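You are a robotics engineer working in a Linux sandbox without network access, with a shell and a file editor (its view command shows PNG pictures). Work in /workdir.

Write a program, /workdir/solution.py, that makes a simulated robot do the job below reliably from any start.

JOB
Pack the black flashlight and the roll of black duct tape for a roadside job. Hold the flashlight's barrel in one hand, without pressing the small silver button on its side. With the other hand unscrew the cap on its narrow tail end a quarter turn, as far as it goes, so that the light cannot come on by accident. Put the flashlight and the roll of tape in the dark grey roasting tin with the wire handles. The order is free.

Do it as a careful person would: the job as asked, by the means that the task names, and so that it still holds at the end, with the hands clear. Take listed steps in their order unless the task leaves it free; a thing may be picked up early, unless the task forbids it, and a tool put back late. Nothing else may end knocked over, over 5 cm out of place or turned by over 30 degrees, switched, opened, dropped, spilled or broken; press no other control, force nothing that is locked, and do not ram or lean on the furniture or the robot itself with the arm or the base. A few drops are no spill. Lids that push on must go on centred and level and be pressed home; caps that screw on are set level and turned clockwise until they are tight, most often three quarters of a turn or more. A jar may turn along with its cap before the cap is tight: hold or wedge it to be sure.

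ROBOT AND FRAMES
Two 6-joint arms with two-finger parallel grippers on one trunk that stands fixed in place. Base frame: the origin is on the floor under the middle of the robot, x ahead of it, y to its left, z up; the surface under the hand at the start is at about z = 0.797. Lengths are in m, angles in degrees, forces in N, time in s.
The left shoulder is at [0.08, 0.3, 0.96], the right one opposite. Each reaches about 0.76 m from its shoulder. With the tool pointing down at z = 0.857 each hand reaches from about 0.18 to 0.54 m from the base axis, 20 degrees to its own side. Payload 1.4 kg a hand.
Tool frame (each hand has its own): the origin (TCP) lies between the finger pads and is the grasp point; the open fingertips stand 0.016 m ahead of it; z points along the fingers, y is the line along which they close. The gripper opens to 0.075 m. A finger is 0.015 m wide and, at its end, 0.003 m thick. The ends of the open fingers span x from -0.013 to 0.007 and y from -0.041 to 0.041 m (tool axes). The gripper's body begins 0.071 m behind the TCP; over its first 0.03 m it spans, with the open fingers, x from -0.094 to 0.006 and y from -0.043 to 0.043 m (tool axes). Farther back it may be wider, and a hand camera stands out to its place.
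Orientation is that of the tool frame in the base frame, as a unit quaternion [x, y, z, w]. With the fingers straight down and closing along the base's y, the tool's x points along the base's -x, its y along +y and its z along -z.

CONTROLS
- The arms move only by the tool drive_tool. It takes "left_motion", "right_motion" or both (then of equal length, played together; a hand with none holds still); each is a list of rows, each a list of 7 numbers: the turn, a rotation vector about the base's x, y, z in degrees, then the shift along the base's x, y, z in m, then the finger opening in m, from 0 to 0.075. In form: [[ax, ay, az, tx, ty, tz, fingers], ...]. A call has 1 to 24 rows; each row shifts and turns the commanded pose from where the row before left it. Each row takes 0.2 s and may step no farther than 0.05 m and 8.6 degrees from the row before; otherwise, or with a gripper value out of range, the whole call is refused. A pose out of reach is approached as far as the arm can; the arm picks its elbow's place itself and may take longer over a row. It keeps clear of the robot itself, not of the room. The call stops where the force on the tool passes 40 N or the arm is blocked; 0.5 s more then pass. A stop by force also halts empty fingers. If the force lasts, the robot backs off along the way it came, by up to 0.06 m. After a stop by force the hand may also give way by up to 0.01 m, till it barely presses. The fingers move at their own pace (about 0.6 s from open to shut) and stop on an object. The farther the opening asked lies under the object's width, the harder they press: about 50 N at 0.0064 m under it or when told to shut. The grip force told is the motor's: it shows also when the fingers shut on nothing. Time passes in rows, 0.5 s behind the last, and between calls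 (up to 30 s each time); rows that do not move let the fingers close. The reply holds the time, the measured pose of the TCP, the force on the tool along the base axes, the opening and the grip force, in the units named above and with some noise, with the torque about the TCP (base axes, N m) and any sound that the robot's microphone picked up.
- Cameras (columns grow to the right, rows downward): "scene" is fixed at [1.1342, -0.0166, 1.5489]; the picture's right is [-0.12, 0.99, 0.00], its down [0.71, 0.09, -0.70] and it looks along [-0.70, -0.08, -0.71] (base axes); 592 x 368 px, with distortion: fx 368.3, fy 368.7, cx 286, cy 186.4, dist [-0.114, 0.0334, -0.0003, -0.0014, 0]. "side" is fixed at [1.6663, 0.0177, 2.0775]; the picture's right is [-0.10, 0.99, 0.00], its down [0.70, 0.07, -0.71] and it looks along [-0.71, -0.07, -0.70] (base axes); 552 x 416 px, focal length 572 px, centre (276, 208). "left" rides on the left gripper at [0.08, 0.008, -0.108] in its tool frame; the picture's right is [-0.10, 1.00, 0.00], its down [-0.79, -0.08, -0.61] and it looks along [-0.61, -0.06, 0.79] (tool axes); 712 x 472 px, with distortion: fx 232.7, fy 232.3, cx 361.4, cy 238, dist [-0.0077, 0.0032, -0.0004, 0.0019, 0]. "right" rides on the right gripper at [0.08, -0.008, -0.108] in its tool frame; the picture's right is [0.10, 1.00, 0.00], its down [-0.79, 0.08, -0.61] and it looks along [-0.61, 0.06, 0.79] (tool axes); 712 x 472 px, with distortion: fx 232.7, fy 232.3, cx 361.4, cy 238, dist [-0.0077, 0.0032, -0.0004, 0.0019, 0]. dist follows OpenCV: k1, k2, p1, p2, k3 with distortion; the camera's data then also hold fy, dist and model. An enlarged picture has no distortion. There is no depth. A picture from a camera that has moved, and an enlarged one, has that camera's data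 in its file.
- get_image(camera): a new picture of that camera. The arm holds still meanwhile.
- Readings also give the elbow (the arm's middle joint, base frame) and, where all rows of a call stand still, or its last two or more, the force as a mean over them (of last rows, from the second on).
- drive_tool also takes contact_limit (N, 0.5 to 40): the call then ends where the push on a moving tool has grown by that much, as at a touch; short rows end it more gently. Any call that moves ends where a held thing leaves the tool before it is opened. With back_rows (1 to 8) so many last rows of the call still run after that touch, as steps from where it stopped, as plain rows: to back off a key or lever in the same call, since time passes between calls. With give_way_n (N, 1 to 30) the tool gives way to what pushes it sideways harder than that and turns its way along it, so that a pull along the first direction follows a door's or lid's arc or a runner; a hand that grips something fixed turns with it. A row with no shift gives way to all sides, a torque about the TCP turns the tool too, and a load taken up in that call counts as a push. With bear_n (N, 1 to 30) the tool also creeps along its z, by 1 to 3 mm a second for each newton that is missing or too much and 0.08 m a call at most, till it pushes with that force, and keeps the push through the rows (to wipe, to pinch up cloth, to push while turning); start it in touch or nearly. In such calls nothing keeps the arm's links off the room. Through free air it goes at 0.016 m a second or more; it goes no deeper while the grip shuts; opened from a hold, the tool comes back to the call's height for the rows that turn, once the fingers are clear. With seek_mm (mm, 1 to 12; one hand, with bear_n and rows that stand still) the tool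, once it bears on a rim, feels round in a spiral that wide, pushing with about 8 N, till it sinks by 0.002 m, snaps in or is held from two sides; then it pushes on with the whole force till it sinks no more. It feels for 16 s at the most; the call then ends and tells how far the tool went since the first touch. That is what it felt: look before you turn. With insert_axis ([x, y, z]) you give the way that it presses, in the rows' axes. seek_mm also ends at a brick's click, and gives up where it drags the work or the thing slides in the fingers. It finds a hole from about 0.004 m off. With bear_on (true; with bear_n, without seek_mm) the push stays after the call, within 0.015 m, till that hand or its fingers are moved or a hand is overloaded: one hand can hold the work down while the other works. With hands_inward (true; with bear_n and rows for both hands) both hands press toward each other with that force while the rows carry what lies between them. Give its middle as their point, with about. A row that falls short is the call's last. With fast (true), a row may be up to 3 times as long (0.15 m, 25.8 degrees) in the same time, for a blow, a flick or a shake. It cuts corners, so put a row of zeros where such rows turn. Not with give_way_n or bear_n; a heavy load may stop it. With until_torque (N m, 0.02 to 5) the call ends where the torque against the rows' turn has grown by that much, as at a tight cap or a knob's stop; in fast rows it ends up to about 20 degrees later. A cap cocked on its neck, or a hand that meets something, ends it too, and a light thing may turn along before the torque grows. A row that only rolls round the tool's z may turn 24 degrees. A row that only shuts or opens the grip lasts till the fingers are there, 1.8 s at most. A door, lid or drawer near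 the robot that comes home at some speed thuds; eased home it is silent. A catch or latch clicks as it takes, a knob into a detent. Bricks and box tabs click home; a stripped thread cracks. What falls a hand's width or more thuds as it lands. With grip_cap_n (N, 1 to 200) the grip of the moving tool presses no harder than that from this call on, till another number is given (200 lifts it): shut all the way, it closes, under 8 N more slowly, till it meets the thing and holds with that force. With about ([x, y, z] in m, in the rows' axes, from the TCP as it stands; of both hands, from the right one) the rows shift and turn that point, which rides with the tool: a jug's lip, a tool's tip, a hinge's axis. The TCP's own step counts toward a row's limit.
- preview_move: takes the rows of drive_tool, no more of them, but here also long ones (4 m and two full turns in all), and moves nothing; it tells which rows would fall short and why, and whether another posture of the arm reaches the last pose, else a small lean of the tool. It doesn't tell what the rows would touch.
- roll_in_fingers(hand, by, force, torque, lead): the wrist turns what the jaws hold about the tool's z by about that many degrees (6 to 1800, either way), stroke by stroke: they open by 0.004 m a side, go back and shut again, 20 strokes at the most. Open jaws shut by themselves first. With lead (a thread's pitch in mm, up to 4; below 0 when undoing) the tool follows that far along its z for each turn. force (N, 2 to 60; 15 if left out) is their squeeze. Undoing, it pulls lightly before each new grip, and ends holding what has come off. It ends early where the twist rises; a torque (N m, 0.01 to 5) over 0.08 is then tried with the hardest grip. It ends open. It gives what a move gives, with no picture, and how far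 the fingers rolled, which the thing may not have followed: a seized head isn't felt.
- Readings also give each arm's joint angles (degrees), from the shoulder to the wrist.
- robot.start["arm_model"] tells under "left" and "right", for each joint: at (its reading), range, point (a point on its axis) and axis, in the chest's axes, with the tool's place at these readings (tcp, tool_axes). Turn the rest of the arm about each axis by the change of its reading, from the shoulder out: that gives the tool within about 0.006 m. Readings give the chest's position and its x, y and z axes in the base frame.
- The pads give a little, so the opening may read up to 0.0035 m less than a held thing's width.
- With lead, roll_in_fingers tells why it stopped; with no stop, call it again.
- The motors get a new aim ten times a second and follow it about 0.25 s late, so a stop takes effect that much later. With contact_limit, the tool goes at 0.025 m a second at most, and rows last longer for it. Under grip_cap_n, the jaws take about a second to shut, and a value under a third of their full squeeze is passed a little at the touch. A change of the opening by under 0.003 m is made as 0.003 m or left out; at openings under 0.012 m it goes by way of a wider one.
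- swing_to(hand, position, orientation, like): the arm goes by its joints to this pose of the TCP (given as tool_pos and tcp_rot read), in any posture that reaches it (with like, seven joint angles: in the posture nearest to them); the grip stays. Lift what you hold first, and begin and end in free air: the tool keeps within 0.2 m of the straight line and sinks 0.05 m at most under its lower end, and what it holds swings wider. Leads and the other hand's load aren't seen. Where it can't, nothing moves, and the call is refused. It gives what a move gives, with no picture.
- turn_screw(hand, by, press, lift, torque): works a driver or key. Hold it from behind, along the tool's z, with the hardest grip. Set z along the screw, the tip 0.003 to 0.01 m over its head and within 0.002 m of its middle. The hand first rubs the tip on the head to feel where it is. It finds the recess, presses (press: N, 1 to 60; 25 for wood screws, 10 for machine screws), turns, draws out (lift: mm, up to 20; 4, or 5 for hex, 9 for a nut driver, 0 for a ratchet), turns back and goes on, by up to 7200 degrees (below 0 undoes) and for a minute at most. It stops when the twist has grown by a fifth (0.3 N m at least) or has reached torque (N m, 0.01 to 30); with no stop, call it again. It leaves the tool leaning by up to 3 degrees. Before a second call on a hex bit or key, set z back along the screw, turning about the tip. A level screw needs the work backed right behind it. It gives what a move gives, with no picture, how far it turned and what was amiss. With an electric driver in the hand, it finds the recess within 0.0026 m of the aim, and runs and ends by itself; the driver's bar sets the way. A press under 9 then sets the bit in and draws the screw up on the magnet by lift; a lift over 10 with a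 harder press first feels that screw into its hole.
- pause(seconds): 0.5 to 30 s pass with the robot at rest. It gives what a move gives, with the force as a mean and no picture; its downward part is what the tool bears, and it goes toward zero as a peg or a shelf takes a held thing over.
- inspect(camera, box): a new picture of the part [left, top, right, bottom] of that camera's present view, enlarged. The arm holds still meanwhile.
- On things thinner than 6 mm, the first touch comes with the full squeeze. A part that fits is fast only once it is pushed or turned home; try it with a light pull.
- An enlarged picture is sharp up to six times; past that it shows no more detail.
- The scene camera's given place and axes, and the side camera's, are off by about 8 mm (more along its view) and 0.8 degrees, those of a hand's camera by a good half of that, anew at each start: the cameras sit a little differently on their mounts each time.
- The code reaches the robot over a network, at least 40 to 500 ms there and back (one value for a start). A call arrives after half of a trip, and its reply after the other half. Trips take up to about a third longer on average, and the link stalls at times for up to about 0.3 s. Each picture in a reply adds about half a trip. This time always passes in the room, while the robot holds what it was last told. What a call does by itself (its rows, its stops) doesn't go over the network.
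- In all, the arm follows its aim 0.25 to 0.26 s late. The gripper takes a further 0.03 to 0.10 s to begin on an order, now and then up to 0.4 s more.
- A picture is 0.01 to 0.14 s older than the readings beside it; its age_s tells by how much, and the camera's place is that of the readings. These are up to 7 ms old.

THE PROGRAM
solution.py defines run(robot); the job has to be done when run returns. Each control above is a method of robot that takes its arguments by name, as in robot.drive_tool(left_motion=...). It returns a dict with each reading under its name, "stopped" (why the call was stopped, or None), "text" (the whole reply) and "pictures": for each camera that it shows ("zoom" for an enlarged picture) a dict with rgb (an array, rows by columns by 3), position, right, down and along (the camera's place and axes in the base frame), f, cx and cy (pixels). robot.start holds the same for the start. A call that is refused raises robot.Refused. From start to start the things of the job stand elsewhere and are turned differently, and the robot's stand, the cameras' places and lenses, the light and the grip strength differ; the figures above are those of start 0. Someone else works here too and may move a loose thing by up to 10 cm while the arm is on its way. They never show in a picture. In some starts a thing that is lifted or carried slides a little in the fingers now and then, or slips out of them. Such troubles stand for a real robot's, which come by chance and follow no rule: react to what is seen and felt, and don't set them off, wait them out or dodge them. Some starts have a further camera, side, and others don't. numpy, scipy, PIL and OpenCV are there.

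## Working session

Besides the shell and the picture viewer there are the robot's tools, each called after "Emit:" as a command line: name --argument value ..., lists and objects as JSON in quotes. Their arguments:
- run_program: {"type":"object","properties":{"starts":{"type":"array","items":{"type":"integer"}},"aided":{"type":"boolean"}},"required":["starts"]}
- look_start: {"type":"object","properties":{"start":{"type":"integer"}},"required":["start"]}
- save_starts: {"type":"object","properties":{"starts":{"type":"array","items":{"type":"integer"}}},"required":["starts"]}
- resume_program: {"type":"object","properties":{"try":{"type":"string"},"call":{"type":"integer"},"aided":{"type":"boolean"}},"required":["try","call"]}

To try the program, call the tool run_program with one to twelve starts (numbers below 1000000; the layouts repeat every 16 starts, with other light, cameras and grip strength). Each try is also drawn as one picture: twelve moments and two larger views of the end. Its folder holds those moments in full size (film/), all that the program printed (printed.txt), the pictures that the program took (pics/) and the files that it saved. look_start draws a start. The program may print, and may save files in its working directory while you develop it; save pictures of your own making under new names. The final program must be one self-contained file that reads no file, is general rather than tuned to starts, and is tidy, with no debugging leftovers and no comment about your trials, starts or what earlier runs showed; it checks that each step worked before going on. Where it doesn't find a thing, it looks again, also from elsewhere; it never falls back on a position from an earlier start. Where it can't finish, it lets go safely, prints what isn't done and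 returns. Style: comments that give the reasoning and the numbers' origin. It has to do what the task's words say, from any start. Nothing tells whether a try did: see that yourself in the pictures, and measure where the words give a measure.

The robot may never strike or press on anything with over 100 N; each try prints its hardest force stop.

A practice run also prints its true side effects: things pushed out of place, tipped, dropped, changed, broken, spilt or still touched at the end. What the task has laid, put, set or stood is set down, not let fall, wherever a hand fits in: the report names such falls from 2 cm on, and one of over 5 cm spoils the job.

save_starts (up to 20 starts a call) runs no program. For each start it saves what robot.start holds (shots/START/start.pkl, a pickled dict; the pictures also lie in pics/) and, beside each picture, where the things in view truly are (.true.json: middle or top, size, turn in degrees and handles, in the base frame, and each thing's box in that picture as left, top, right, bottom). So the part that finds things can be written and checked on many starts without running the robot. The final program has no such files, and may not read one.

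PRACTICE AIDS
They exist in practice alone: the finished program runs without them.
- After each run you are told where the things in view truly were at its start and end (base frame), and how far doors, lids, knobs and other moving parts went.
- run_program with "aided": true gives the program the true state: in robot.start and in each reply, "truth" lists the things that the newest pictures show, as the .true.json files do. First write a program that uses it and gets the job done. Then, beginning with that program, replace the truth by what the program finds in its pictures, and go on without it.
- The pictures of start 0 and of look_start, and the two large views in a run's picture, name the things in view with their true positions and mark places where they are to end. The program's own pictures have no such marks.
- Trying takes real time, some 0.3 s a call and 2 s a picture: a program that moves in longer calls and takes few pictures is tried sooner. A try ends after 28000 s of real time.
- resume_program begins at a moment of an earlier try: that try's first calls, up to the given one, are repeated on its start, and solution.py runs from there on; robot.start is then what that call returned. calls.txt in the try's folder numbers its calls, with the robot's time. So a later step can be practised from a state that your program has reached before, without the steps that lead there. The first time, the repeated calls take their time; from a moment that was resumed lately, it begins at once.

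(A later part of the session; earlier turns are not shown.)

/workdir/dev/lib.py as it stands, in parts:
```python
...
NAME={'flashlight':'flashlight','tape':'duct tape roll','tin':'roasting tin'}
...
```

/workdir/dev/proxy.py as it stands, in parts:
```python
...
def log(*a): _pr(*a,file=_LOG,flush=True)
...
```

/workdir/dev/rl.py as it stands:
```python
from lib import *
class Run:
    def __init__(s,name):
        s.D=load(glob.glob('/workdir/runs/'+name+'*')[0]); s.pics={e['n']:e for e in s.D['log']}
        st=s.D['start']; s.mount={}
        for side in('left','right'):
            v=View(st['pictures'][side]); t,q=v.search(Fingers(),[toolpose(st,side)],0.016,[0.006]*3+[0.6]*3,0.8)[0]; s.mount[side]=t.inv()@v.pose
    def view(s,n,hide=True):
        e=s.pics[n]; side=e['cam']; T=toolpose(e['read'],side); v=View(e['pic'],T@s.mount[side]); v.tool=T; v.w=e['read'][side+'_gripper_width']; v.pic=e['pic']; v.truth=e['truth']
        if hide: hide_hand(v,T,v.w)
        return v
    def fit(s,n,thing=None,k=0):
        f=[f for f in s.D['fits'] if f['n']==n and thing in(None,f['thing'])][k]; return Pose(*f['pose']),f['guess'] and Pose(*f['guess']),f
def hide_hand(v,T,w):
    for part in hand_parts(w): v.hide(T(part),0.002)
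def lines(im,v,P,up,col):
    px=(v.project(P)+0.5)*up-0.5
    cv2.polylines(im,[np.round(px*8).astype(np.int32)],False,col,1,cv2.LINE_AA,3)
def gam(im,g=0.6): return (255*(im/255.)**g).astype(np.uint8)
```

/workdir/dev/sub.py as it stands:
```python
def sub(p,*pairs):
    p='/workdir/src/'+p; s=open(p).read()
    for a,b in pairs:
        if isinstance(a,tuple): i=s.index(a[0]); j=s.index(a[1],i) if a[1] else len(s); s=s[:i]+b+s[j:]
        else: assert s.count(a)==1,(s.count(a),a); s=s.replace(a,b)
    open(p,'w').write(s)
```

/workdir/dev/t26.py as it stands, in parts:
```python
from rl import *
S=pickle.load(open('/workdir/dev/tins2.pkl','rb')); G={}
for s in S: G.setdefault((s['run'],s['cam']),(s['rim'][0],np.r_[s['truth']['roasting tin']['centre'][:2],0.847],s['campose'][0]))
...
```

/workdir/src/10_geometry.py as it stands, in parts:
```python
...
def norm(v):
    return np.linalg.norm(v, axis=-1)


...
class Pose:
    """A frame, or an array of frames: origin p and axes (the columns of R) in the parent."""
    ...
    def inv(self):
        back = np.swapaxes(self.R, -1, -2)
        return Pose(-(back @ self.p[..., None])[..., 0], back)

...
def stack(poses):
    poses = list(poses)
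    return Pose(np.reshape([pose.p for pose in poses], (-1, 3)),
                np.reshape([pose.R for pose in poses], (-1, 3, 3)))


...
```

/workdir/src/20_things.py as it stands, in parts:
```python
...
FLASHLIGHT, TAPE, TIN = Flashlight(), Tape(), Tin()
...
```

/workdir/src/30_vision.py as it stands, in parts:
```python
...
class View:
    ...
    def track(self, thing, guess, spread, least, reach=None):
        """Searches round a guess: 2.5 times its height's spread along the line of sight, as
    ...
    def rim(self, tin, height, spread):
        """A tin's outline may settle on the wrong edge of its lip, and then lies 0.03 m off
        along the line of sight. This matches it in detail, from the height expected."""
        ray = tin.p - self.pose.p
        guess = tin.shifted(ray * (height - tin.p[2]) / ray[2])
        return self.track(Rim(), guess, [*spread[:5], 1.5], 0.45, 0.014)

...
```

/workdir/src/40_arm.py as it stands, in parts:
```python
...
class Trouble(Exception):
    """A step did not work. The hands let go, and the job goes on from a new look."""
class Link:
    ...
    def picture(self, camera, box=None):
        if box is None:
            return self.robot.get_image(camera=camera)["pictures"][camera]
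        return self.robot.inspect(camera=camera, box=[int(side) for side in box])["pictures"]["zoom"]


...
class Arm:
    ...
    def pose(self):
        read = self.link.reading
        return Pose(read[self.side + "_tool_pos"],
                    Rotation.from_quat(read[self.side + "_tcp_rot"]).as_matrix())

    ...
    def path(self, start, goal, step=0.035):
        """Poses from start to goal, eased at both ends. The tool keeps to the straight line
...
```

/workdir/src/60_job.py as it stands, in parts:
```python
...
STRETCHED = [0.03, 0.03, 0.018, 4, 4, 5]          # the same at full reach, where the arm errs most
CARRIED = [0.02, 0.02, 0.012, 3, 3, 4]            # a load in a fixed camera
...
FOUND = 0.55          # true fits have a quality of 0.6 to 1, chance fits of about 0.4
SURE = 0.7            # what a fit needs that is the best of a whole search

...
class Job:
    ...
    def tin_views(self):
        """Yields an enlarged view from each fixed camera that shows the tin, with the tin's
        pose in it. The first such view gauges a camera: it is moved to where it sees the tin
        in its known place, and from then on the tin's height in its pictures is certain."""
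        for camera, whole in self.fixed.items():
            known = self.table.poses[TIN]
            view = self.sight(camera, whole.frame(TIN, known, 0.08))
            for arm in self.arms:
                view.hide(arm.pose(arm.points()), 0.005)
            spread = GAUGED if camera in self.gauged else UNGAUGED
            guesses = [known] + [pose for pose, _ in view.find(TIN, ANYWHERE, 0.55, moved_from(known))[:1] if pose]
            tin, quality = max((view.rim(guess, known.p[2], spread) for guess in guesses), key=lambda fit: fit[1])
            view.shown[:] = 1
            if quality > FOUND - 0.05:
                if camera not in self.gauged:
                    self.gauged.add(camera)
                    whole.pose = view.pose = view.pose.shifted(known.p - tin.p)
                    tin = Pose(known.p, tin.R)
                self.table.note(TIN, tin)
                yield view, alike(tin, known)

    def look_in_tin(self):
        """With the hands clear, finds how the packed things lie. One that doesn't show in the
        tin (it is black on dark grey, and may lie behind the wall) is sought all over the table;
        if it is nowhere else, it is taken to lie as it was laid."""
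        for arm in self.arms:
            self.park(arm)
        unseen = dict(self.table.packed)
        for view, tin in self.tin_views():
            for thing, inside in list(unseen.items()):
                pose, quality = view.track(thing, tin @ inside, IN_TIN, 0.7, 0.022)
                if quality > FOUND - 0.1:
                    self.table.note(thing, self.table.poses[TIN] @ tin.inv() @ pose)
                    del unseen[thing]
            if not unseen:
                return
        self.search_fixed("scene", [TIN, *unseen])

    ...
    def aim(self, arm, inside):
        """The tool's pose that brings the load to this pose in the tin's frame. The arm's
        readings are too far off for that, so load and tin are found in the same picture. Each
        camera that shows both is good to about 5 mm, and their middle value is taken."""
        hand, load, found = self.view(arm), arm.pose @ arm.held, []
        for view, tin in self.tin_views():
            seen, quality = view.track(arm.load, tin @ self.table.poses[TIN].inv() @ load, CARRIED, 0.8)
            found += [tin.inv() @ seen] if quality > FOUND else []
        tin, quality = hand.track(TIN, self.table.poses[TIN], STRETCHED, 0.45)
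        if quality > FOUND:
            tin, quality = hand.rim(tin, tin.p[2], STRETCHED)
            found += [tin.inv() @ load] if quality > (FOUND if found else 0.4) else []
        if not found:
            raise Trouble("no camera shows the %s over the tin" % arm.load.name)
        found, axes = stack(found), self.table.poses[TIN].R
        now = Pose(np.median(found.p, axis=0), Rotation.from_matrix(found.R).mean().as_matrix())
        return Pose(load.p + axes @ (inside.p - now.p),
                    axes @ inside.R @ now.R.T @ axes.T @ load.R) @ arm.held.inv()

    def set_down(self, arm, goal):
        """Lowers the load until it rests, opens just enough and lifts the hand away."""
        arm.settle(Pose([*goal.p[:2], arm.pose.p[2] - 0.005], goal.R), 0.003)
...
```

Emit:
run_program --starts '[55,58,59,60,63]' --aided true

```text
start 55: the program ran to its end; ended at 288 s after 202 calls; force stops 0; side effects: none; picture: runs/021_start55/film.png
truly, at the start (base frame, m): flashlight middle [0.472, 0.038, 0.814], turned 45.0 degrees; lockout tail cap middle [0.416, 0.094, 0.81], turned to -0.0 degrees (shut 0.0, open 90.0); roasting tin middle [0.477, -0.245, 0.822], turned -88.0 degrees; duct tape roll middle [0.702, 0.034, 0.824], turned 170.0 degrees; flashlight button middle [0.485, 0.025, 0.831], slid to -0.0 (shut 0.0, open 0.002); steel parts dish middle [0.74, 0.26, 0.818], turned -90.0 degrees; sponge middle [0.71, 0.48, 0.813]; trim clip tool middle [0.786, -0.152, 0.813], turned -90.0 degrees; near left captive bolt middle [0.742, -0.427, 0.847], slid to -0.0 (shut 0.0, open 0.01); universal joint middle [0.805, -0.372, 0.807], turned 57.0 degrees; pliers handle middle [0.811, -0.316, 0.805], turned to -0.0 degrees (shut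 0.0, open 22.0); hose pliers middle [0.822, -0.298, 0.805], turned -90.0 degrees; port gasket middle [0.781, -0.488, 0.869], turned -90.0 degrees; swivel drive middle [0.814, -0.386, 0.807], turned to 0.0 degrees (shut -10.0, open 115.0)
truly, at the end (base frame, m): flashlight middle [0.488, -0.188, 0.818], turned 51.0 degrees; lockout tail cap middle [0.425, -0.138, 0.814], turned to 90.0 degrees (shut 0.0, open 90.0); roasting tin middle [0.477, -0.245, 0.822], turned -88.0 degrees; duct tape roll middle [0.486, -0.3, 0.825], turned 63.0 degrees; sponge middle [0.71, 0.48, 0.813]; near second captive bolt middle [0.734, -0.568, 0.842], slid to -0.0 (shut 0.0, open 0.01); flashlight button middle [0.501, -0.199, 0.835], slid to -0.0 (shut 0.0, open 0.002)
truly, parts that move: lockout tail cap turns from 0 (shut) to 90 (open) degrees: -0 at the start, -0 to 90 on the way, 90 at the end; flashlight button slides from 0 (shut) to 2 (open) mm: -0 at the start, -0 to -0 on the way, -0 at the end; near left captive bolt slides from 0 (shut) to 10 (open) mm: -0 at the start, -0 to -0 on the way, -0 at the end; pliers handle turns from 0 (shut) to 22 (open) degrees: -0 at the start, -0 to -0 on the way, -0 at the end; swivel drive turns from -10 (shut) to 115 (open) degrees: 0 at the start, 0 to 0 on the way, 0 at the end; near second captive bolt slides from 0 (shut) to 10 (open) mm: -0 at the start, -0 to -0 on the way, -0 at the end; far left captive bolt slides from 0 (shut) to 10 (open) mm: -0 at the start, -0 to -0 on the way, -0 at the end
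The cap is at its stop, and the flashlight and the tape are in the tin.

start 58: the program ran to its end; ended at 317 s after 239 calls; force stops 0; side effects: none; picture: runs/021_start58/film.png
truly, at the start (base frame, m): flashlight middle [0.522, 0.188, 0.814], turned 45.0 degrees; lockout tail cap middle [0.466, 0.244, 0.81], turned to 0.0 degrees (shut 0.0, open 90.0); roasting tin middle [0.469, -0.183, 0.822], turned 85.0 degrees; duct tape roll middle [0.728, 0.177, 0.824], turned 100.0 degrees; flashlight button middle [0.535, 0.175, 0.831], slid to -0.0 (shut 0.0, open 0.002); near left captive bolt middle [0.792, -0.277, 0.847], slid to -0.0 (shut 0.0, open 0.01); near second captive bolt middle [0.784, -0.418, 0.842], slid to -0.0 (shut 0.0, open 0.01); steel parts dish middle [0.79, 0.41, 0.818], turned -90.0 degrees; rail bolt middle [0.82, -0.397, 0.853], turned -90.0 degrees; port gasket middle [0.831, -0.338, 0.869], turned -90.0 degrees
truly, at the end (base frame, m): flashlight middle [0.484, -0.138, 0.818], turned 44.0 degrees; lockout tail cap middle [0.428, -0.081, 0.814], turned to 90.0 degrees (shut 0.0, open 90.0); roasting tin middle [0.469, -0.183, 0.822], turned 85.0 degrees; duct tape roll middle [0.454, -0.234, 0.825], turned 35.0 degrees
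truly, parts that move: lockout tail cap turns from 0 (shut) to 90 (open) degrees: 0 at the start, 0 to 90 on the way, 90 at the end; flashlight button slides from 0 (shut) to 2 (open) mm: -0 at the start, -0 to -0 on the way, -0 at the end; near left captive bolt slides from 0 (shut) to 10 (open) mm: -0 at the start, -0 to -0 on the way, -0 at the end; near second captive bolt slides from 0 (shut) to 10 (open) mm: -0 at the start, -0 to -0 on the way, -0 at the end; pliers handle turns from 0 (shut) to 22 (open) degrees: -0 at the start, -0 to -0 on the way, -0 at the end; swivel drive turns from -10 (shut) to 115 (open) degrees: 0 at the start, 0 to 0 on the way, 0 at the end; far left captive bolt slides from 0 (shut) to 10 (open) mm: -0 at the start, -0 to -0 on the way, -0 at the end
The cap is at its stop, and the flashlight and the tape are in the tin.

start 59: the program ran to its end; ended at 436 s after 274 calls; force stops 0; side effects: none; picture: runs/021_start59/film.png
truly, at the start (base frame, m): flashlight middle [0.522, 0.188, 0.814], turned 45.0 degrees; lockout tail cap middle [0.466, 0.244, 0.81], turned to 0.0 degrees (shut 0.0, open 90.0); roasting tin middle [0.532, -0.149, 0.822], turned 85.0 degrees; duct tape roll middle [0.777, 0.175, 0.824], turned 74.0 degrees; flashlight button middle [0.535, 0.175, 0.831], slid to -0.0 (shut 0.0, open 0.002); near left captive bolt middle [0.792, -0.277, 0.847], slid to -0.0 (shut 0.0, open 0.01); near second captive bolt middle [0.784, -0.418, 0.842], slid to -0.0 (shut 0.0, open 0.01); steel parts dish middle [0.79, 0.41, 0.818], turned -90.0 degrees; port gasket middle [0.831, -0.338, 0.869], turned -90.0 degrees
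truly, at the end (base frame, m): flashlight middle [0.547, -0.102, 0.818], turned 45.0 degrees; lockout tail cap middle [0.49, -0.045, 0.814], turned to 90.0 degrees (shut 0.0, open 90.0); roasting tin middle [0.532, -0.149, 0.822], turned 85.0 degrees; duct tape roll middle [0.521, -0.201, 0.825], turned 176.0 degrees
truly, parts that move: lockout tail cap turns from 0 (shut) to 90 (open) degrees: 0 at the start, 0 to 90 on the way, 90 at the end; flashlight button slides from 0 (shut) to 2 (open) mm: -0 at the start, -0 to -0 on the way, -0 at the end; near left captive bolt slides from 0 (shut) to 10 (open) mm: -0 at the start, -0 to -0 on the way, -0 at the end; near second captive bolt slides from 0 (shut) to 10 (open) mm: -0 at the start, -0 to -0 on the way, -0 at the end; pliers handle turns from 0 (shut) to 22 (open) degrees: -0 at the start, -0 to -0 on the way, -0 at the end; swivel drive turns from -10 (shut) to 115 (open) degrees: 0 at the start, 0 to 0 on the way, 0 at the end; far left captive bolt slides from 0 (shut) to 10 (open) mm: -0 at the start, -0 to -0 on the way, -0 at the end
The cap is at its stop, and the flashlight and the tape are in the tin.

start 60: the program ran to its end; ended at 380 s after 256 calls; force stops 0; side effects: none; picture: runs/021_start60/film.png
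truly, at the start (base frame, m): flashlight middle [0.522, 0.238, 0.814], turned 45.0 degrees; lockout tail cap middle [0.466, 0.294, 0.81], turned to -0.0 degrees (shut 0.0, open 90.0); roasting tin middle [0.521, -0.101, 0.822], turned -179.0 degrees; duct tape roll middle [0.72, 0.15, 0.824], turned -90.0 degrees; near second captive bolt middle [0.784, -0.368, 0.842], slid to -0.0 (shut 0.0, open 0.01); near left captive bolt middle [0.792, -0.227, 0.847], slid to -0.0 (shut 0.0, open 0.01); rail bolt middle [0.82, -0.347, 0.853], turned -90.0 degrees; steel parts dish middle [0.79, 0.46, 0.818], turned -90.0 degrees; port gasket middle [0.831, -0.288, 0.869], turned -90.0 degrees
truly, at the end (base frame, m): flashlight middle [0.475, -0.116, 0.818], turned 40.0 degrees; lockout tail cap middle [0.424, -0.054, 0.814], turned to 90.0 degrees (shut 0.0, open 90.0); roasting tin middle [0.521, -0.101, 0.822], turned -179.0 degrees; duct tape roll middle [0.583, -0.091, 0.825], turned -107.0 degrees
truly, parts that move: lockout tail cap turns from 0 (shut) to 90 (open) degrees: -0 at the start, -0 to 90 on the way, 90 at the end; near second captive bolt slides from 0 (shut) to 10 (open) mm: -0 at the start, -0 to -0 on the way, -0 at the end; near left captive bolt slides from 0 (shut) to 10 (open) mm: -0 at the start, -0 to -0 on the way, -0 at the end; flashlight button slides from 0 (shut) to 2 (open) mm: -0 at the start, -0 to -0 on the way, -0 at the end; pliers handle turns from 0 (shut) to 22 (open) degrees: -0 at the start, -0 to -0 on the way, -0 at the end; swivel drive turns from -10 (shut) to 115 (open) degrees: 0 at the start, 0 to 0 on the way, 0 at the end; far left captive bolt slides from 0 (shut) to 10 (open) mm: -0 at the start, -0 to -0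 on the way, -0 at the end
The cap is at its stop, and the flashlight and the tape are in the tin.

start 63: the program ran to its end; ended at 403 s after 287 calls; force stops 0; side effects: none; picture: runs/021_start63/film.png
truly, at the start (base frame, m): flashlight middle [0.522, 0.188, 0.814], turned 45.0 degrees; lockout tail cap middle [0.466, 0.244, 0.81], turned to 0.0 degrees (shut 0.0, open 90.0); roasting tin middle [0.521, -0.258, 0.822], turned -129.0 degrees; duct tape roll middle [0.754, 0.157, 0.824], turned 92.0 degrees; flashlight button middle [0.535, 0.175, 0.831], slid to -0.0 (shut 0.0, open 0.002); near left captive bolt middle [0.792, -0.277, 0.847], slid to -0.0 (shut 0.0, open 0.01); near second captive bolt middle [0.784, -0.418, 0.842], slid to -0.0 (shut 0.0, open 0.01); steel parts dish middle [0.79, 0.41, 0.818], turned -90.0 degrees; rail bolt middle [0.82, -0.397, 0.853], turned -90.0 degrees; port gasket middle [0.831, -0.338, 0.869], turned -90.0 degrees
truly, at the end (base frame, m): flashlight middle [0.499, -0.304, 0.818], turned 90.0 degrees; lockout tail cap middle [0.419, -0.305, 0.814], turned to 90.0 degrees (shut 0.0, open 90.0); roasting tin middle [0.521, -0.258, 0.822], turned -129.0 degrees; duct tape roll middle [0.547, -0.203, 0.825], turned 29.0 degrees; flashlight button middle [0.517, -0.304, 0.835], slid to -0.0 (shut 0.0, open 0.002)
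truly, parts that move: lockout tail cap turns from 0 (shut) to 90 (open) degrees: 0 at the start, 0 to 90 on the way, 90 at the end; flashlight button slides from 0 (shut) to 2 (open) mm: -0 at the start, -0 to -0 on the way, -0 at the end; near left captive bolt slides from 0 (shut) to 10 (open) mm: -0 at the start, -0 to -0 on the way, -0 at the end; near second captive bolt slides from 0 (shut) to 10 (open) mm: -0 at the start, -0 to -0 on the way, -0 at the end; pliers handle turns from 0 (shut) to 22 (open) degrees: -0 at the start, -0 to -0 on the way, -0 at the end; swivel drive turns from -10 (shut) to 115 (open) degrees: 0 at the start, 0 to 0 on the way, 0 at the end; far left captive bolt slides from 0 (shut) to 10 (open) mm: -0 at the start, -0 to -0 on the way, -0 at the end; near third captive bolt slides from 0 (shut) to 10 (open) mm: -0 at the start, -0 to -0 on the way, -0 at the end
Setback (put the flashlight in the tin): the flashlight did not come to rest where it should.
The cap is at its stop, and the flashlight and the tape are in the tin.
```

```bash
cd /workdir; for s in 55 58 59 60 63; do echo -n "start $s: "; grep -E "AIM" runs/021_start$s/log.txt | sed -E 's/ *AIM (....).* error (\[[^]]*\]).*/\1\2/' | tr '\n' ' '; echo; done; L=runs/021_start63/log.txt; n=$(grep -n "== recover" $L | head -1 | cut -d: -f1); sed -n "$((n-34)),$((n+8))p" $L | cut -c1-150
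```

```text
start 55: flas[ 4. -0.  1.] flas[1. 3. 4.] tape[ 1. -1.  0.] tape[-1.  1. -2.] 
start 58: flas[ 4. -2.  2.] flas[ 4. -1.  3.] tape[2. 1. 1.] tape[1. 1. 1.] 
start 59: flas[ 5. -0.  5.] flas[ 3. -0.  5.] tape[3. 3. 3.] tape[ 0.  1. -0.] 
start 60: flas[ 2. -3. -1.] flas[ -4.  -4. -11.] tape[-3. -4. -5.] tape[-3. -2. -7.] 
start 63: flas[ 3.  0. -0.] flas[ -8. -24. -19.] flas[ 5. -1. -1.] flas[ 6. -0.  1.] tape[-0. -1. -3.] tape[-1. -1. -3.] 
  Ztrack #111 flashlight q=0.75 0.2s p[ 531 -240  895] h-81 t2 off[-16.4 -10.4  -3. ] rot[-0.1  0.3 -1.6] true[ 547 -229  899] cap90.0
  Zfind #112 tin q=0.59 0.7s p[ 514 -273  847] h50 t0 true[ 521 -258  822] y-129
  Ztrack #112 tin q=0.60 0.5s p[ 507 -267  847] h50 t1 off[-0.2 -0.2 -0.1] rot[-0.6 -0.3 -0.4] true[ 521 -258  822] tilt0
  Ztrack #112 tin q=0.60 0.5s p[ 507 -267  847] h50 t1 off[-6.8  5.7 -0.1] rot[-0.4 -0.3 -0.2] true[ 521 -258  822] tilt0
  Ztrack #112 flashlight q=0.39 0.2s p[ 534 -222  900] h-82 t3 off[-11.6   7.9   1.7] rot[ 0.  -0.7 -2.1] true[ 547 -229  899] cap90.0
  track #110 tin q=0.88 0.2s p[ 523 -275  837] h49 t2 off[15.9 -7.6 -9.9] rot[ 0.7  1.8 -0.9] true[ 521 -258  822] y-129
  track #110 tin q=0.60 1.2s p[ 520 -262  843] h49 t3 off[-2.3 12.7  6.3] rot[-0.8  0.8  0.1] true[ 521 -258  822] tilt0
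  AIM flashlight error [ 3.  0. -0.] move [ 15.   9. -84.] turn [-2.  1.  0.] inside [ 54.  -6. -31.]
  #113 174s R 5x d[ 15   9 -24] r[-1 -2  0] -> [ 557.4 -200.2  882.8] q [ 13  59  38  82 110  94] F [ 3  1 -1] w 0.0241 52   
  #114 175s R 1x d[ 0  2 -8] r[0 0 0] -> [ 559.1 -197.8  876.5] q [ 13  59  39  80 110  93] F [-15  -4  -4] w 0.0241 52   
  #115 176s R 1x d[-1  0 -3] r[0 1 0] -> [ 558.8 -197.8  872.8] q [ 14  61  37  81 110  93] F [-15  -5  -4] w 0.0241 52   
  track #116 flashlight q=0.90 0.2s p[ 563 -221  875] h-80 t4 off[-0.  -0.2  0.3] rot[ 0.  -0.5 -0.1] true[ 563 -222  875] cap90.0
  Zfind #117 tin q=0.82 0.6s p[ 511 -264  853] h50 t0 true[ 521 -258  822] y-129
  Ztrack #117 tin q=0.61 0.5s p[ 507 -267  848] h51 t1 off[0.4 0.4 0.7] rot[0.  0.9 0.4] true[ 521 -258  822] tilt0
  Ztrack #117 tin q=0.61 0.5s p[ 507 -267  848] h51 t1 off[0.5 1.  0.6] rot[-0.   0.7  0.2] true[ 521 -258  822] tilt0
  Ztrack #117 flashlight q=0.60 0.2s p[ 568 -187  910] h-80 t7 off[ 5.2 33.2 35.6] rot[ 0.  -2.9 -0.8] true[ 563 -222  875] cap90.0
  Zfind #118 tin q=0.57 0.7s p[ 514 -273  847] h50 t0 true[ 521 -258  822] y-129
  Ztrack #118 tin q=0.62 0.6s p[ 507 -267  847] h50 t1 off[-0.4 -0.3 -0.4] rot[-0.6 -0.1 -0.3] true[ 521 -258  822] tilt0
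  Ztrack #118 tin q=0.62 0.6s p[ 507 -267  847] h50 t1 off[-7.   5.9 -0.4] rot[-0.4 -0.  -0.1] true[ 521 -258  822] tilt0
  Ztrack #118 flashlight q=0.42 0.2s p[ 549 -213  875] h-82 t5 off[-13.    7.6   0.4] rot[-0.   0.3 -2.5] true[ 563 -222  875] cap90.0
  track #116 tin q=0.92 0.2s p[ 515 -267  841] h50 t1 off[ 8.3  0.1 -5.6] rot[ 1.2  0.3 -0.6] true[ 521 -258  822] y-129
  track #116 tin q=0.70 1.2s p[ 520 -261  844] h50 t3 off[5.3 6.3 3. ] rot[ 2.3 -0.5  0.1] true[ 521 -258  822] tilt0
  AIM flashlight error [ -8. -24. -19.] move [-11. -22. -78.] turn [ 3.  4. -0.] inside [ 54.  -6. -31.]
  #119 183s R 1x d[ -9 -12  -4] r[3 3 0] -> [ 551.9 -206.2  866.1] q [ 12  60  38  82 108  92] F [6 3 0] w 0.0241 52   
  #120 184s R 1x d[ -4 -11   1] r[1 1 0] -> [ 544.8 -219.7  861.7] q [ 10  60  41  81 107  90] F [-6 -1 -4] w 0.0241 52   
  #121 185s R 1x d[2 0 5] r[ 1 -1  0] -> [ 546.9 -219.6  865. ] q [ 10  58  43  79 106  89] F [-7 -1 -4] w 0.0241 52   
  #122 186s R 1x d[  0   0 -12] r[0 0 0] -> [ 546.1 -220.1  853.6] q [ 10  58  46  76 106  89] F [ 1  1 -2] w 0.0241 52   
  #123 186s R 1x d[  1   0 -12] r[0 0 0] -> [ 547.4 -219.8  844.4] q [ 10  58  49  74 106  89] F [ 7  2 -1] w 0.0241 52   
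  #124 187s R 1x d[  0   0 -12] r[0 0 0] -> [ 547.1 -220.   834.8] q [ 10  57  51  71 106  89] F [4 1 0] w 0.0241 52   
  #125 188s R 1x d[  0   0 -12] r[0 0 0] -> [ 547.9 -219.9  826.6] q [ 10  57  53  69 106  89] F [-3  0  0] w 0.0241 52   
  #126 189s R 1x d[  0   0 -12] r[0 0 0] -> [ 549.5 -219.6  818.8] q [ 10  57  55  67 106  89] F [-3  0  0] w 0.0241 53   
  #127 190s R 1x d[ -1   0 -11] r[0 0 0] -> [ 549.5 -219.4  817.1] q [ 10  57  56  66 106  89] F [9 2 4] w 0.0241 52   
  #128 190s R 1x d[ -1   0 -11] r[0 0 0] -> [ 549.1 -219.1  816.1] q [ 10  57  56  65 106  89] F [6 2 9] w 0.0241 52   
  #129 191s R 1x d[ 0  0 17] r[0 0 0] -> [ 548.9 -219.   817.3] q [ 10  57  56  65 106  89] F [6 1 1] w 0.0241 52   
== recover #129
== survey  #129
  #130 193s R 5x d[ 0  0 83] r[ 0 -1  0] -> [ 545.2 -220.4  882.3] q [ 10  55  45  79 106  89] F [-5  0 -5] w 0.0241 52   
  #131 194s R 1x d[ 4  1 18] r[ 0 -2  0] -> [ 549.6 -219.7  896.2] q [ 10  55  42  80 106  89] F [ 2  1 -4] w 0.0241 52   
  #132 197s R 14x d[ -70 -170   21] r[ 6  5 79] -> [ 479.1 -387.7  922.8] q [-12  39  64  69  86 -11] F [10 -1  0] w 0.0241 52   
  find #133 tin q=0.93 3.7s p[ 510 -266  852] h51 t0 true[ 521 -258  822] y-129
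  Ztrack #134 tin q=0.94 0.1s p[ 510 -265  852] h50 t0 off[0.2 1.4 0.2] rot[-0.1  0.2 -0.1] true[ 521 -258  822] y-129
  Ztrack #134 tin q=0.77 1.1s p[ 508 -266  849] h51 t1 off[1.5 1.6 2. ] rot[-0.   0.4  0.1] true[ 521 -258  822] tilt0
  find #133 tape q=0.85 0.5s p[746 147 851] h-1 t0 true[754 157 824] tilt0
```

```bash
cd /workdir; python3 - <<'E'
import sys; sys.path.insert(0,'/workdir/dev')
from sub import sub
sub('60_job.py',
(('''        readings are too far off for that''','''        return Pose(load.p + axes'''),'''        readings are too far off for that, so load and tin are found in the same picture. Each
        camera is good to about 5 mm. The hand's own is trusted most if it shows the rim well;
        what agrees with the most trusted one is averaged."""
        hand, load, found = self.view(arm), arm.pose @ arm.held, []
        for view, tin in self.tin_views():
            seen, quality = view.track(arm.load, tin @ self.table.poses[TIN].inv() @ load, CARRIED, 0.8)
            if quality > FOUND:
                found.append(tin.inv() @ seen)
        tin, quality = hand.track(TIN, self.table.poses[TIN], STRETCHED, 0.45)
        if quality > FOUND:
            tin, quality = hand.rim(tin, tin.p[2], STRETCHED)
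            if quality > FAINT:
                found.insert(0 if quality > FOUND else len(found), tin.inv() @ load)
        if not found:
            raise Trouble("no camera shows the %s over the tin" % arm.load.name)
        found = stack(pose for pose in found if norm(pose.p - found[0].p) < 0.012)
        now = Pose(found.p.mean(axis=0), Rotation.from_matrix(found.R).mean().as_matrix())
        axes = self.table.poses[TIN].R
'''),
('''SURE = 0.7 ''','''FAINT = 0.45          # enough where the place is nearly known and the thing is hard to see
SURE = 0.7 '''),
('''                if quality > FOUND - 0.1:''','''                if quality > FAINT:'''),
('''            if quality > FOUND - 0.05:''','''            if quality > (FAINT if camera in self.gauged else FOUND):'''))
E
cat > dev/t27.py <<'E'
from rl import *
for d in sorted(glob.glob('/workdir/runs/0[0-9][0-9]*')):
    if not os.path.exists(d+'/log.pkl') or d.split('/')[-1]<'014': continue
    L=load(d)['log']; 
    for a,b in zip(L,L[1:]):
        for nm in NAME.values():
            if nm in a['truth'] and nm in b['truth']:
                p,q=np.array(a['truth'][nm]['centre']),np.array(b['truth'][nm]['centre'])
                if norm(p-q)>0.015 and p[2]<0.827 and q[2]<0.827 and b['tag'] not in('haul',) and a['tag']!='haul': print(d.split('/')[-1],a['n'],b['n'],a['tag'],b['tag'],nm,p,q)
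E
cd dev; sed -i '1a import os' t27.py; python3 t27.py | head -30
```

```text
017_start1 290 309 lay survey flashlight [ 0.471 -0.311  0.818] [ 0.486 -0.321  0.818]
017_start1 371 388 lay lay flashlight [ 0.509 -0.32   0.818] [ 0.525 -0.322  0.818]
017_start3 18 31 pick survey flashlight [0.522 0.188 0.814] [0.549 0.225 0.814]
018_start9 218 221 pick pick duct tape roll [0.486 0.025 0.821] [0.528 0.086 0.821]
021_start63 234 237 pick pick duct tape roll [0.483 0.021 0.821] [0.559 0.021 0.821]
```

```bash
cd /workdir; awk 'length>104 {print FILENAME":"FNR": "$0}' src/*.py; grep -n -i -E "debug|start[ s]|trial|run " src/*.py | head -20; sed -n 1,150p src/60_job.py | sed -n 1,75p
```

```text
src/20_things.py:222:         wall = np.maximum(inner - out, np.minimum(out, np.maximum(beyond(points, self.HANDLES), -0.004)))
src/30_vision.py:27:                          y * gain + 2 * p2 * x * y + p1 * (r2 + 2 * y * y)]).T * self.focal + self.centre
src/30_vision.py:78:         pixels, normals, scales = (part[near, None].astype(np.float32) for part in (pixels, normals, scales))
src/30_vision.py:137:             if all(np.abs(pixels - other).max() > 1.5 * thing.gap * self.scale(pose.p) for other in taken):
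src/30_vision.py:165:         seeds = [(guess @ Pose(R=turn(Z, yaw))).shifted(ray * depth) for yaw in yaws for depth in depths]
src/50_table.py:44:     room = np.min([spare, (arm.kin.limits[3, 1] - q[:, 3]) / 500, camera - 0.004, 0.058 - across], axis=0)
src/50_table.py:64:         elif TIN in self.poses and thing.flat(pose) and TIN.outside(self.poses[TIN].inv()(pose.p)) < -0.02:
src/50_table.py:110:         rolls, roll_room = spots(TAPE, np.arange(-0.068, 0.069, 0.004), np.arange(-0.02, 0.021, 0.004), [0])
src/50_table.py:157:             for after, way in ((np.minimum(serves(arm, grips), thing.firm(grips)), None), (relayed, relay)):
src/50_table.py:192:         swept = np.concatenate([tape(TAPE.foot) + share * ways[:, None] for share in np.linspace(0, 1, 9)], axis=1)
src/60_job.py:30:         self.arms = self.left, self.right = [Arm(self.link, side, self.fallen) for side in ("left", "right")]
src/60_job.py:83:             searches.append((LEANING, lambda places: TIN.outside(self.table.poses[TIN].inv()(places)) - 0.06, True))
src/60_job.py:92:                         pose, quality = close.rim(pose, TIN.laid(pose).p[2], np.maximum(spread, UNGAUGED))
src/60_job.py:167:             guesses = [known] + [pose for pose, _ in view.find(TIN, ANYWHERE, 0.55, moved_from(known))[:1] if pose]
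src/60_job.py:168:             tin, quality = max((view.rim(guess, known.p[2], spread) for guess in guesses), key=lambda fit: fit[1])
src/60_job.py:346:                 arm.move(hook.shifted(Z * (0.0 if close else max(0.025, -miss[2] - 0.03))), 0.015, passes=1)
src/20_things.py:265:# The hand in the tool's frame. A finger's four long edges run from its tip to the body.
src/30_vision.py:123:        self.debug = (pixels, normals, found, trust, on)
src/40_arm.py:36:        start = link.robot.start
src/40_arm.py:106:        """Poses from start to goal, eased at both ends. The tool keeps to the straight line
src/50_table.py:5:STRIP = (0.405, 0.625)      # x of the bare table: from under the hands' start to the tool mat


# ----------------------------------------------------------------- the job

# How far a thing may lie from where it is expected (m along, degrees about its own axes).
ANYWHERE = [0.05, 0.05, 0.006, 0.5, 0.5, 20]      # in a fixed camera
GAUGED = [0.05, 0.05, 0.002, 0.7, 0.7, 20]        # the tin, once its height there is known
UNGAUGED = [0.05, 0.05, 0.016, 0.7, 0.7, 20]      # before that
ROUGHLY = [0.05, 0.05, 0.012, 3, 3, 20]           # in a hand's camera, at the first look
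CLOSELY = [0.01, 0.01, 0.008, 2.5, 2.5, 5]        # after a short move of that hand
STRETCHED = [0.03, 0.03, 0.018, 4, 4, 5]          # the same at full reach, where the arm errs most
CARRIED = [0.02, 0.02, 0.012, 3, 3, 4]            # a load in a fixed camera
IN_TIN = [0.015, 0.015, 0.002, 1, 1.5, 8]         # against the tin in the same picture
LEANING = [0.03, 0.03, 0.012, 8, 10, 10]          # after a fall
IN_HAND = {FLASHLIGHT: [0.008, 0.002, 0.002, 1, 4, 3], TAPE: [0.006, 0.003, 0.006, 4, 8, 4]}
FOUND = 0.55          # true fits have a quality of 0.6 to 1, chance fits of about 0.4
FAINT = 0.45          # enough where the place is nearly known and the thing is hard to see
SURE = 0.7            # what a fit needs that is the best of a whole search


def moved_from(pose):
    """How far places lie outside the 0.1 m by which someone may have moved a thing."""
    return lambda places: norm((places - pose.p)[:, :2]) - 0.11


class Job:
    def __init__(self, robot):
        self.link = Link(robot)
        self.fallen = {}        # what has left a hand unasked, and where that hand was
        self.arms = self.left, self.right = [Arm(self.link, side, self.fallen) for side in ("left", "right")]
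        self.table = Table(self.arms)
        self.pictures = robot.start["pictures"]
        self.fixed = {camera: View(self.pictures[camera])
                      for camera in ("scene", "side") if camera in self.pictures}
        self.gauged = set()
        self.at_cap, self.rolled, self.unscrewed = False, 0.0, False

    # ---- seeing

    def prepare(self):
        """Calibrates the cameras and finds the things."""
        unsure = [arm for arm in self.arms if not arm.calibrate(self.pictures[arm.side])]
        views = [arm.view(self.pictures[arm.side]) for arm in self.arms]
        for arm in self.arms:
            self.park(arm)
        for arm in unsure:
            arm.calibrate(self.link.picture(arm.side, (250, 175, 470, 321)))    # round the tips
        self.search_fixed("scene", self.missing())
        # A fixed camera sees everything shifted alike, by up to 0.04 m. The hands' first
        # pictures are better, so what they show of the same things tells that shift.
        shifts = []
        for view, (thing, pose) in itertools.product(views, self.table.poses.items()):
            if norm(pose.p - view.pose.p) < 0.36:
                seen, quality = view.track(thing, pose, [0.05, 0.05, 0.016, 3, 3, 10], 0.7)
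                if thing is TIN and quality > FOUND:
                    seen, quality = view.rim(seen, seen.p[2], STRETCHED)
                if quality > FOUND + 0.1 * (thing is not TIN):
                    shifts.append((seen.p - pose.p) * [1, 1, 0])
        if shifts:
            shift = np.median(shifts, axis=0)
            self.fixed["scene"].pose = self.fixed["scene"].pose.shifted(shift)
            for thing, pose in list(self.table.poses.items()):
                self.table.note(thing, pose.shifted(shift))
        if TIN in self.table.poses:
            list(self.tin_views())

    def missing(self):
        return [thing for thing in (TIN, FLASHLIGHT, TAPE) if thing in self.table.doubted
                and all(arm.load is not thing for arm in self.arms)]

    def sight(self, camera, box=None):
        picture = self.link.picture(camera, box)
        if camera in self.fixed:
            return View(picture, self.fixed[camera].pose)
        return getattr(self, camera).view(picture)
```

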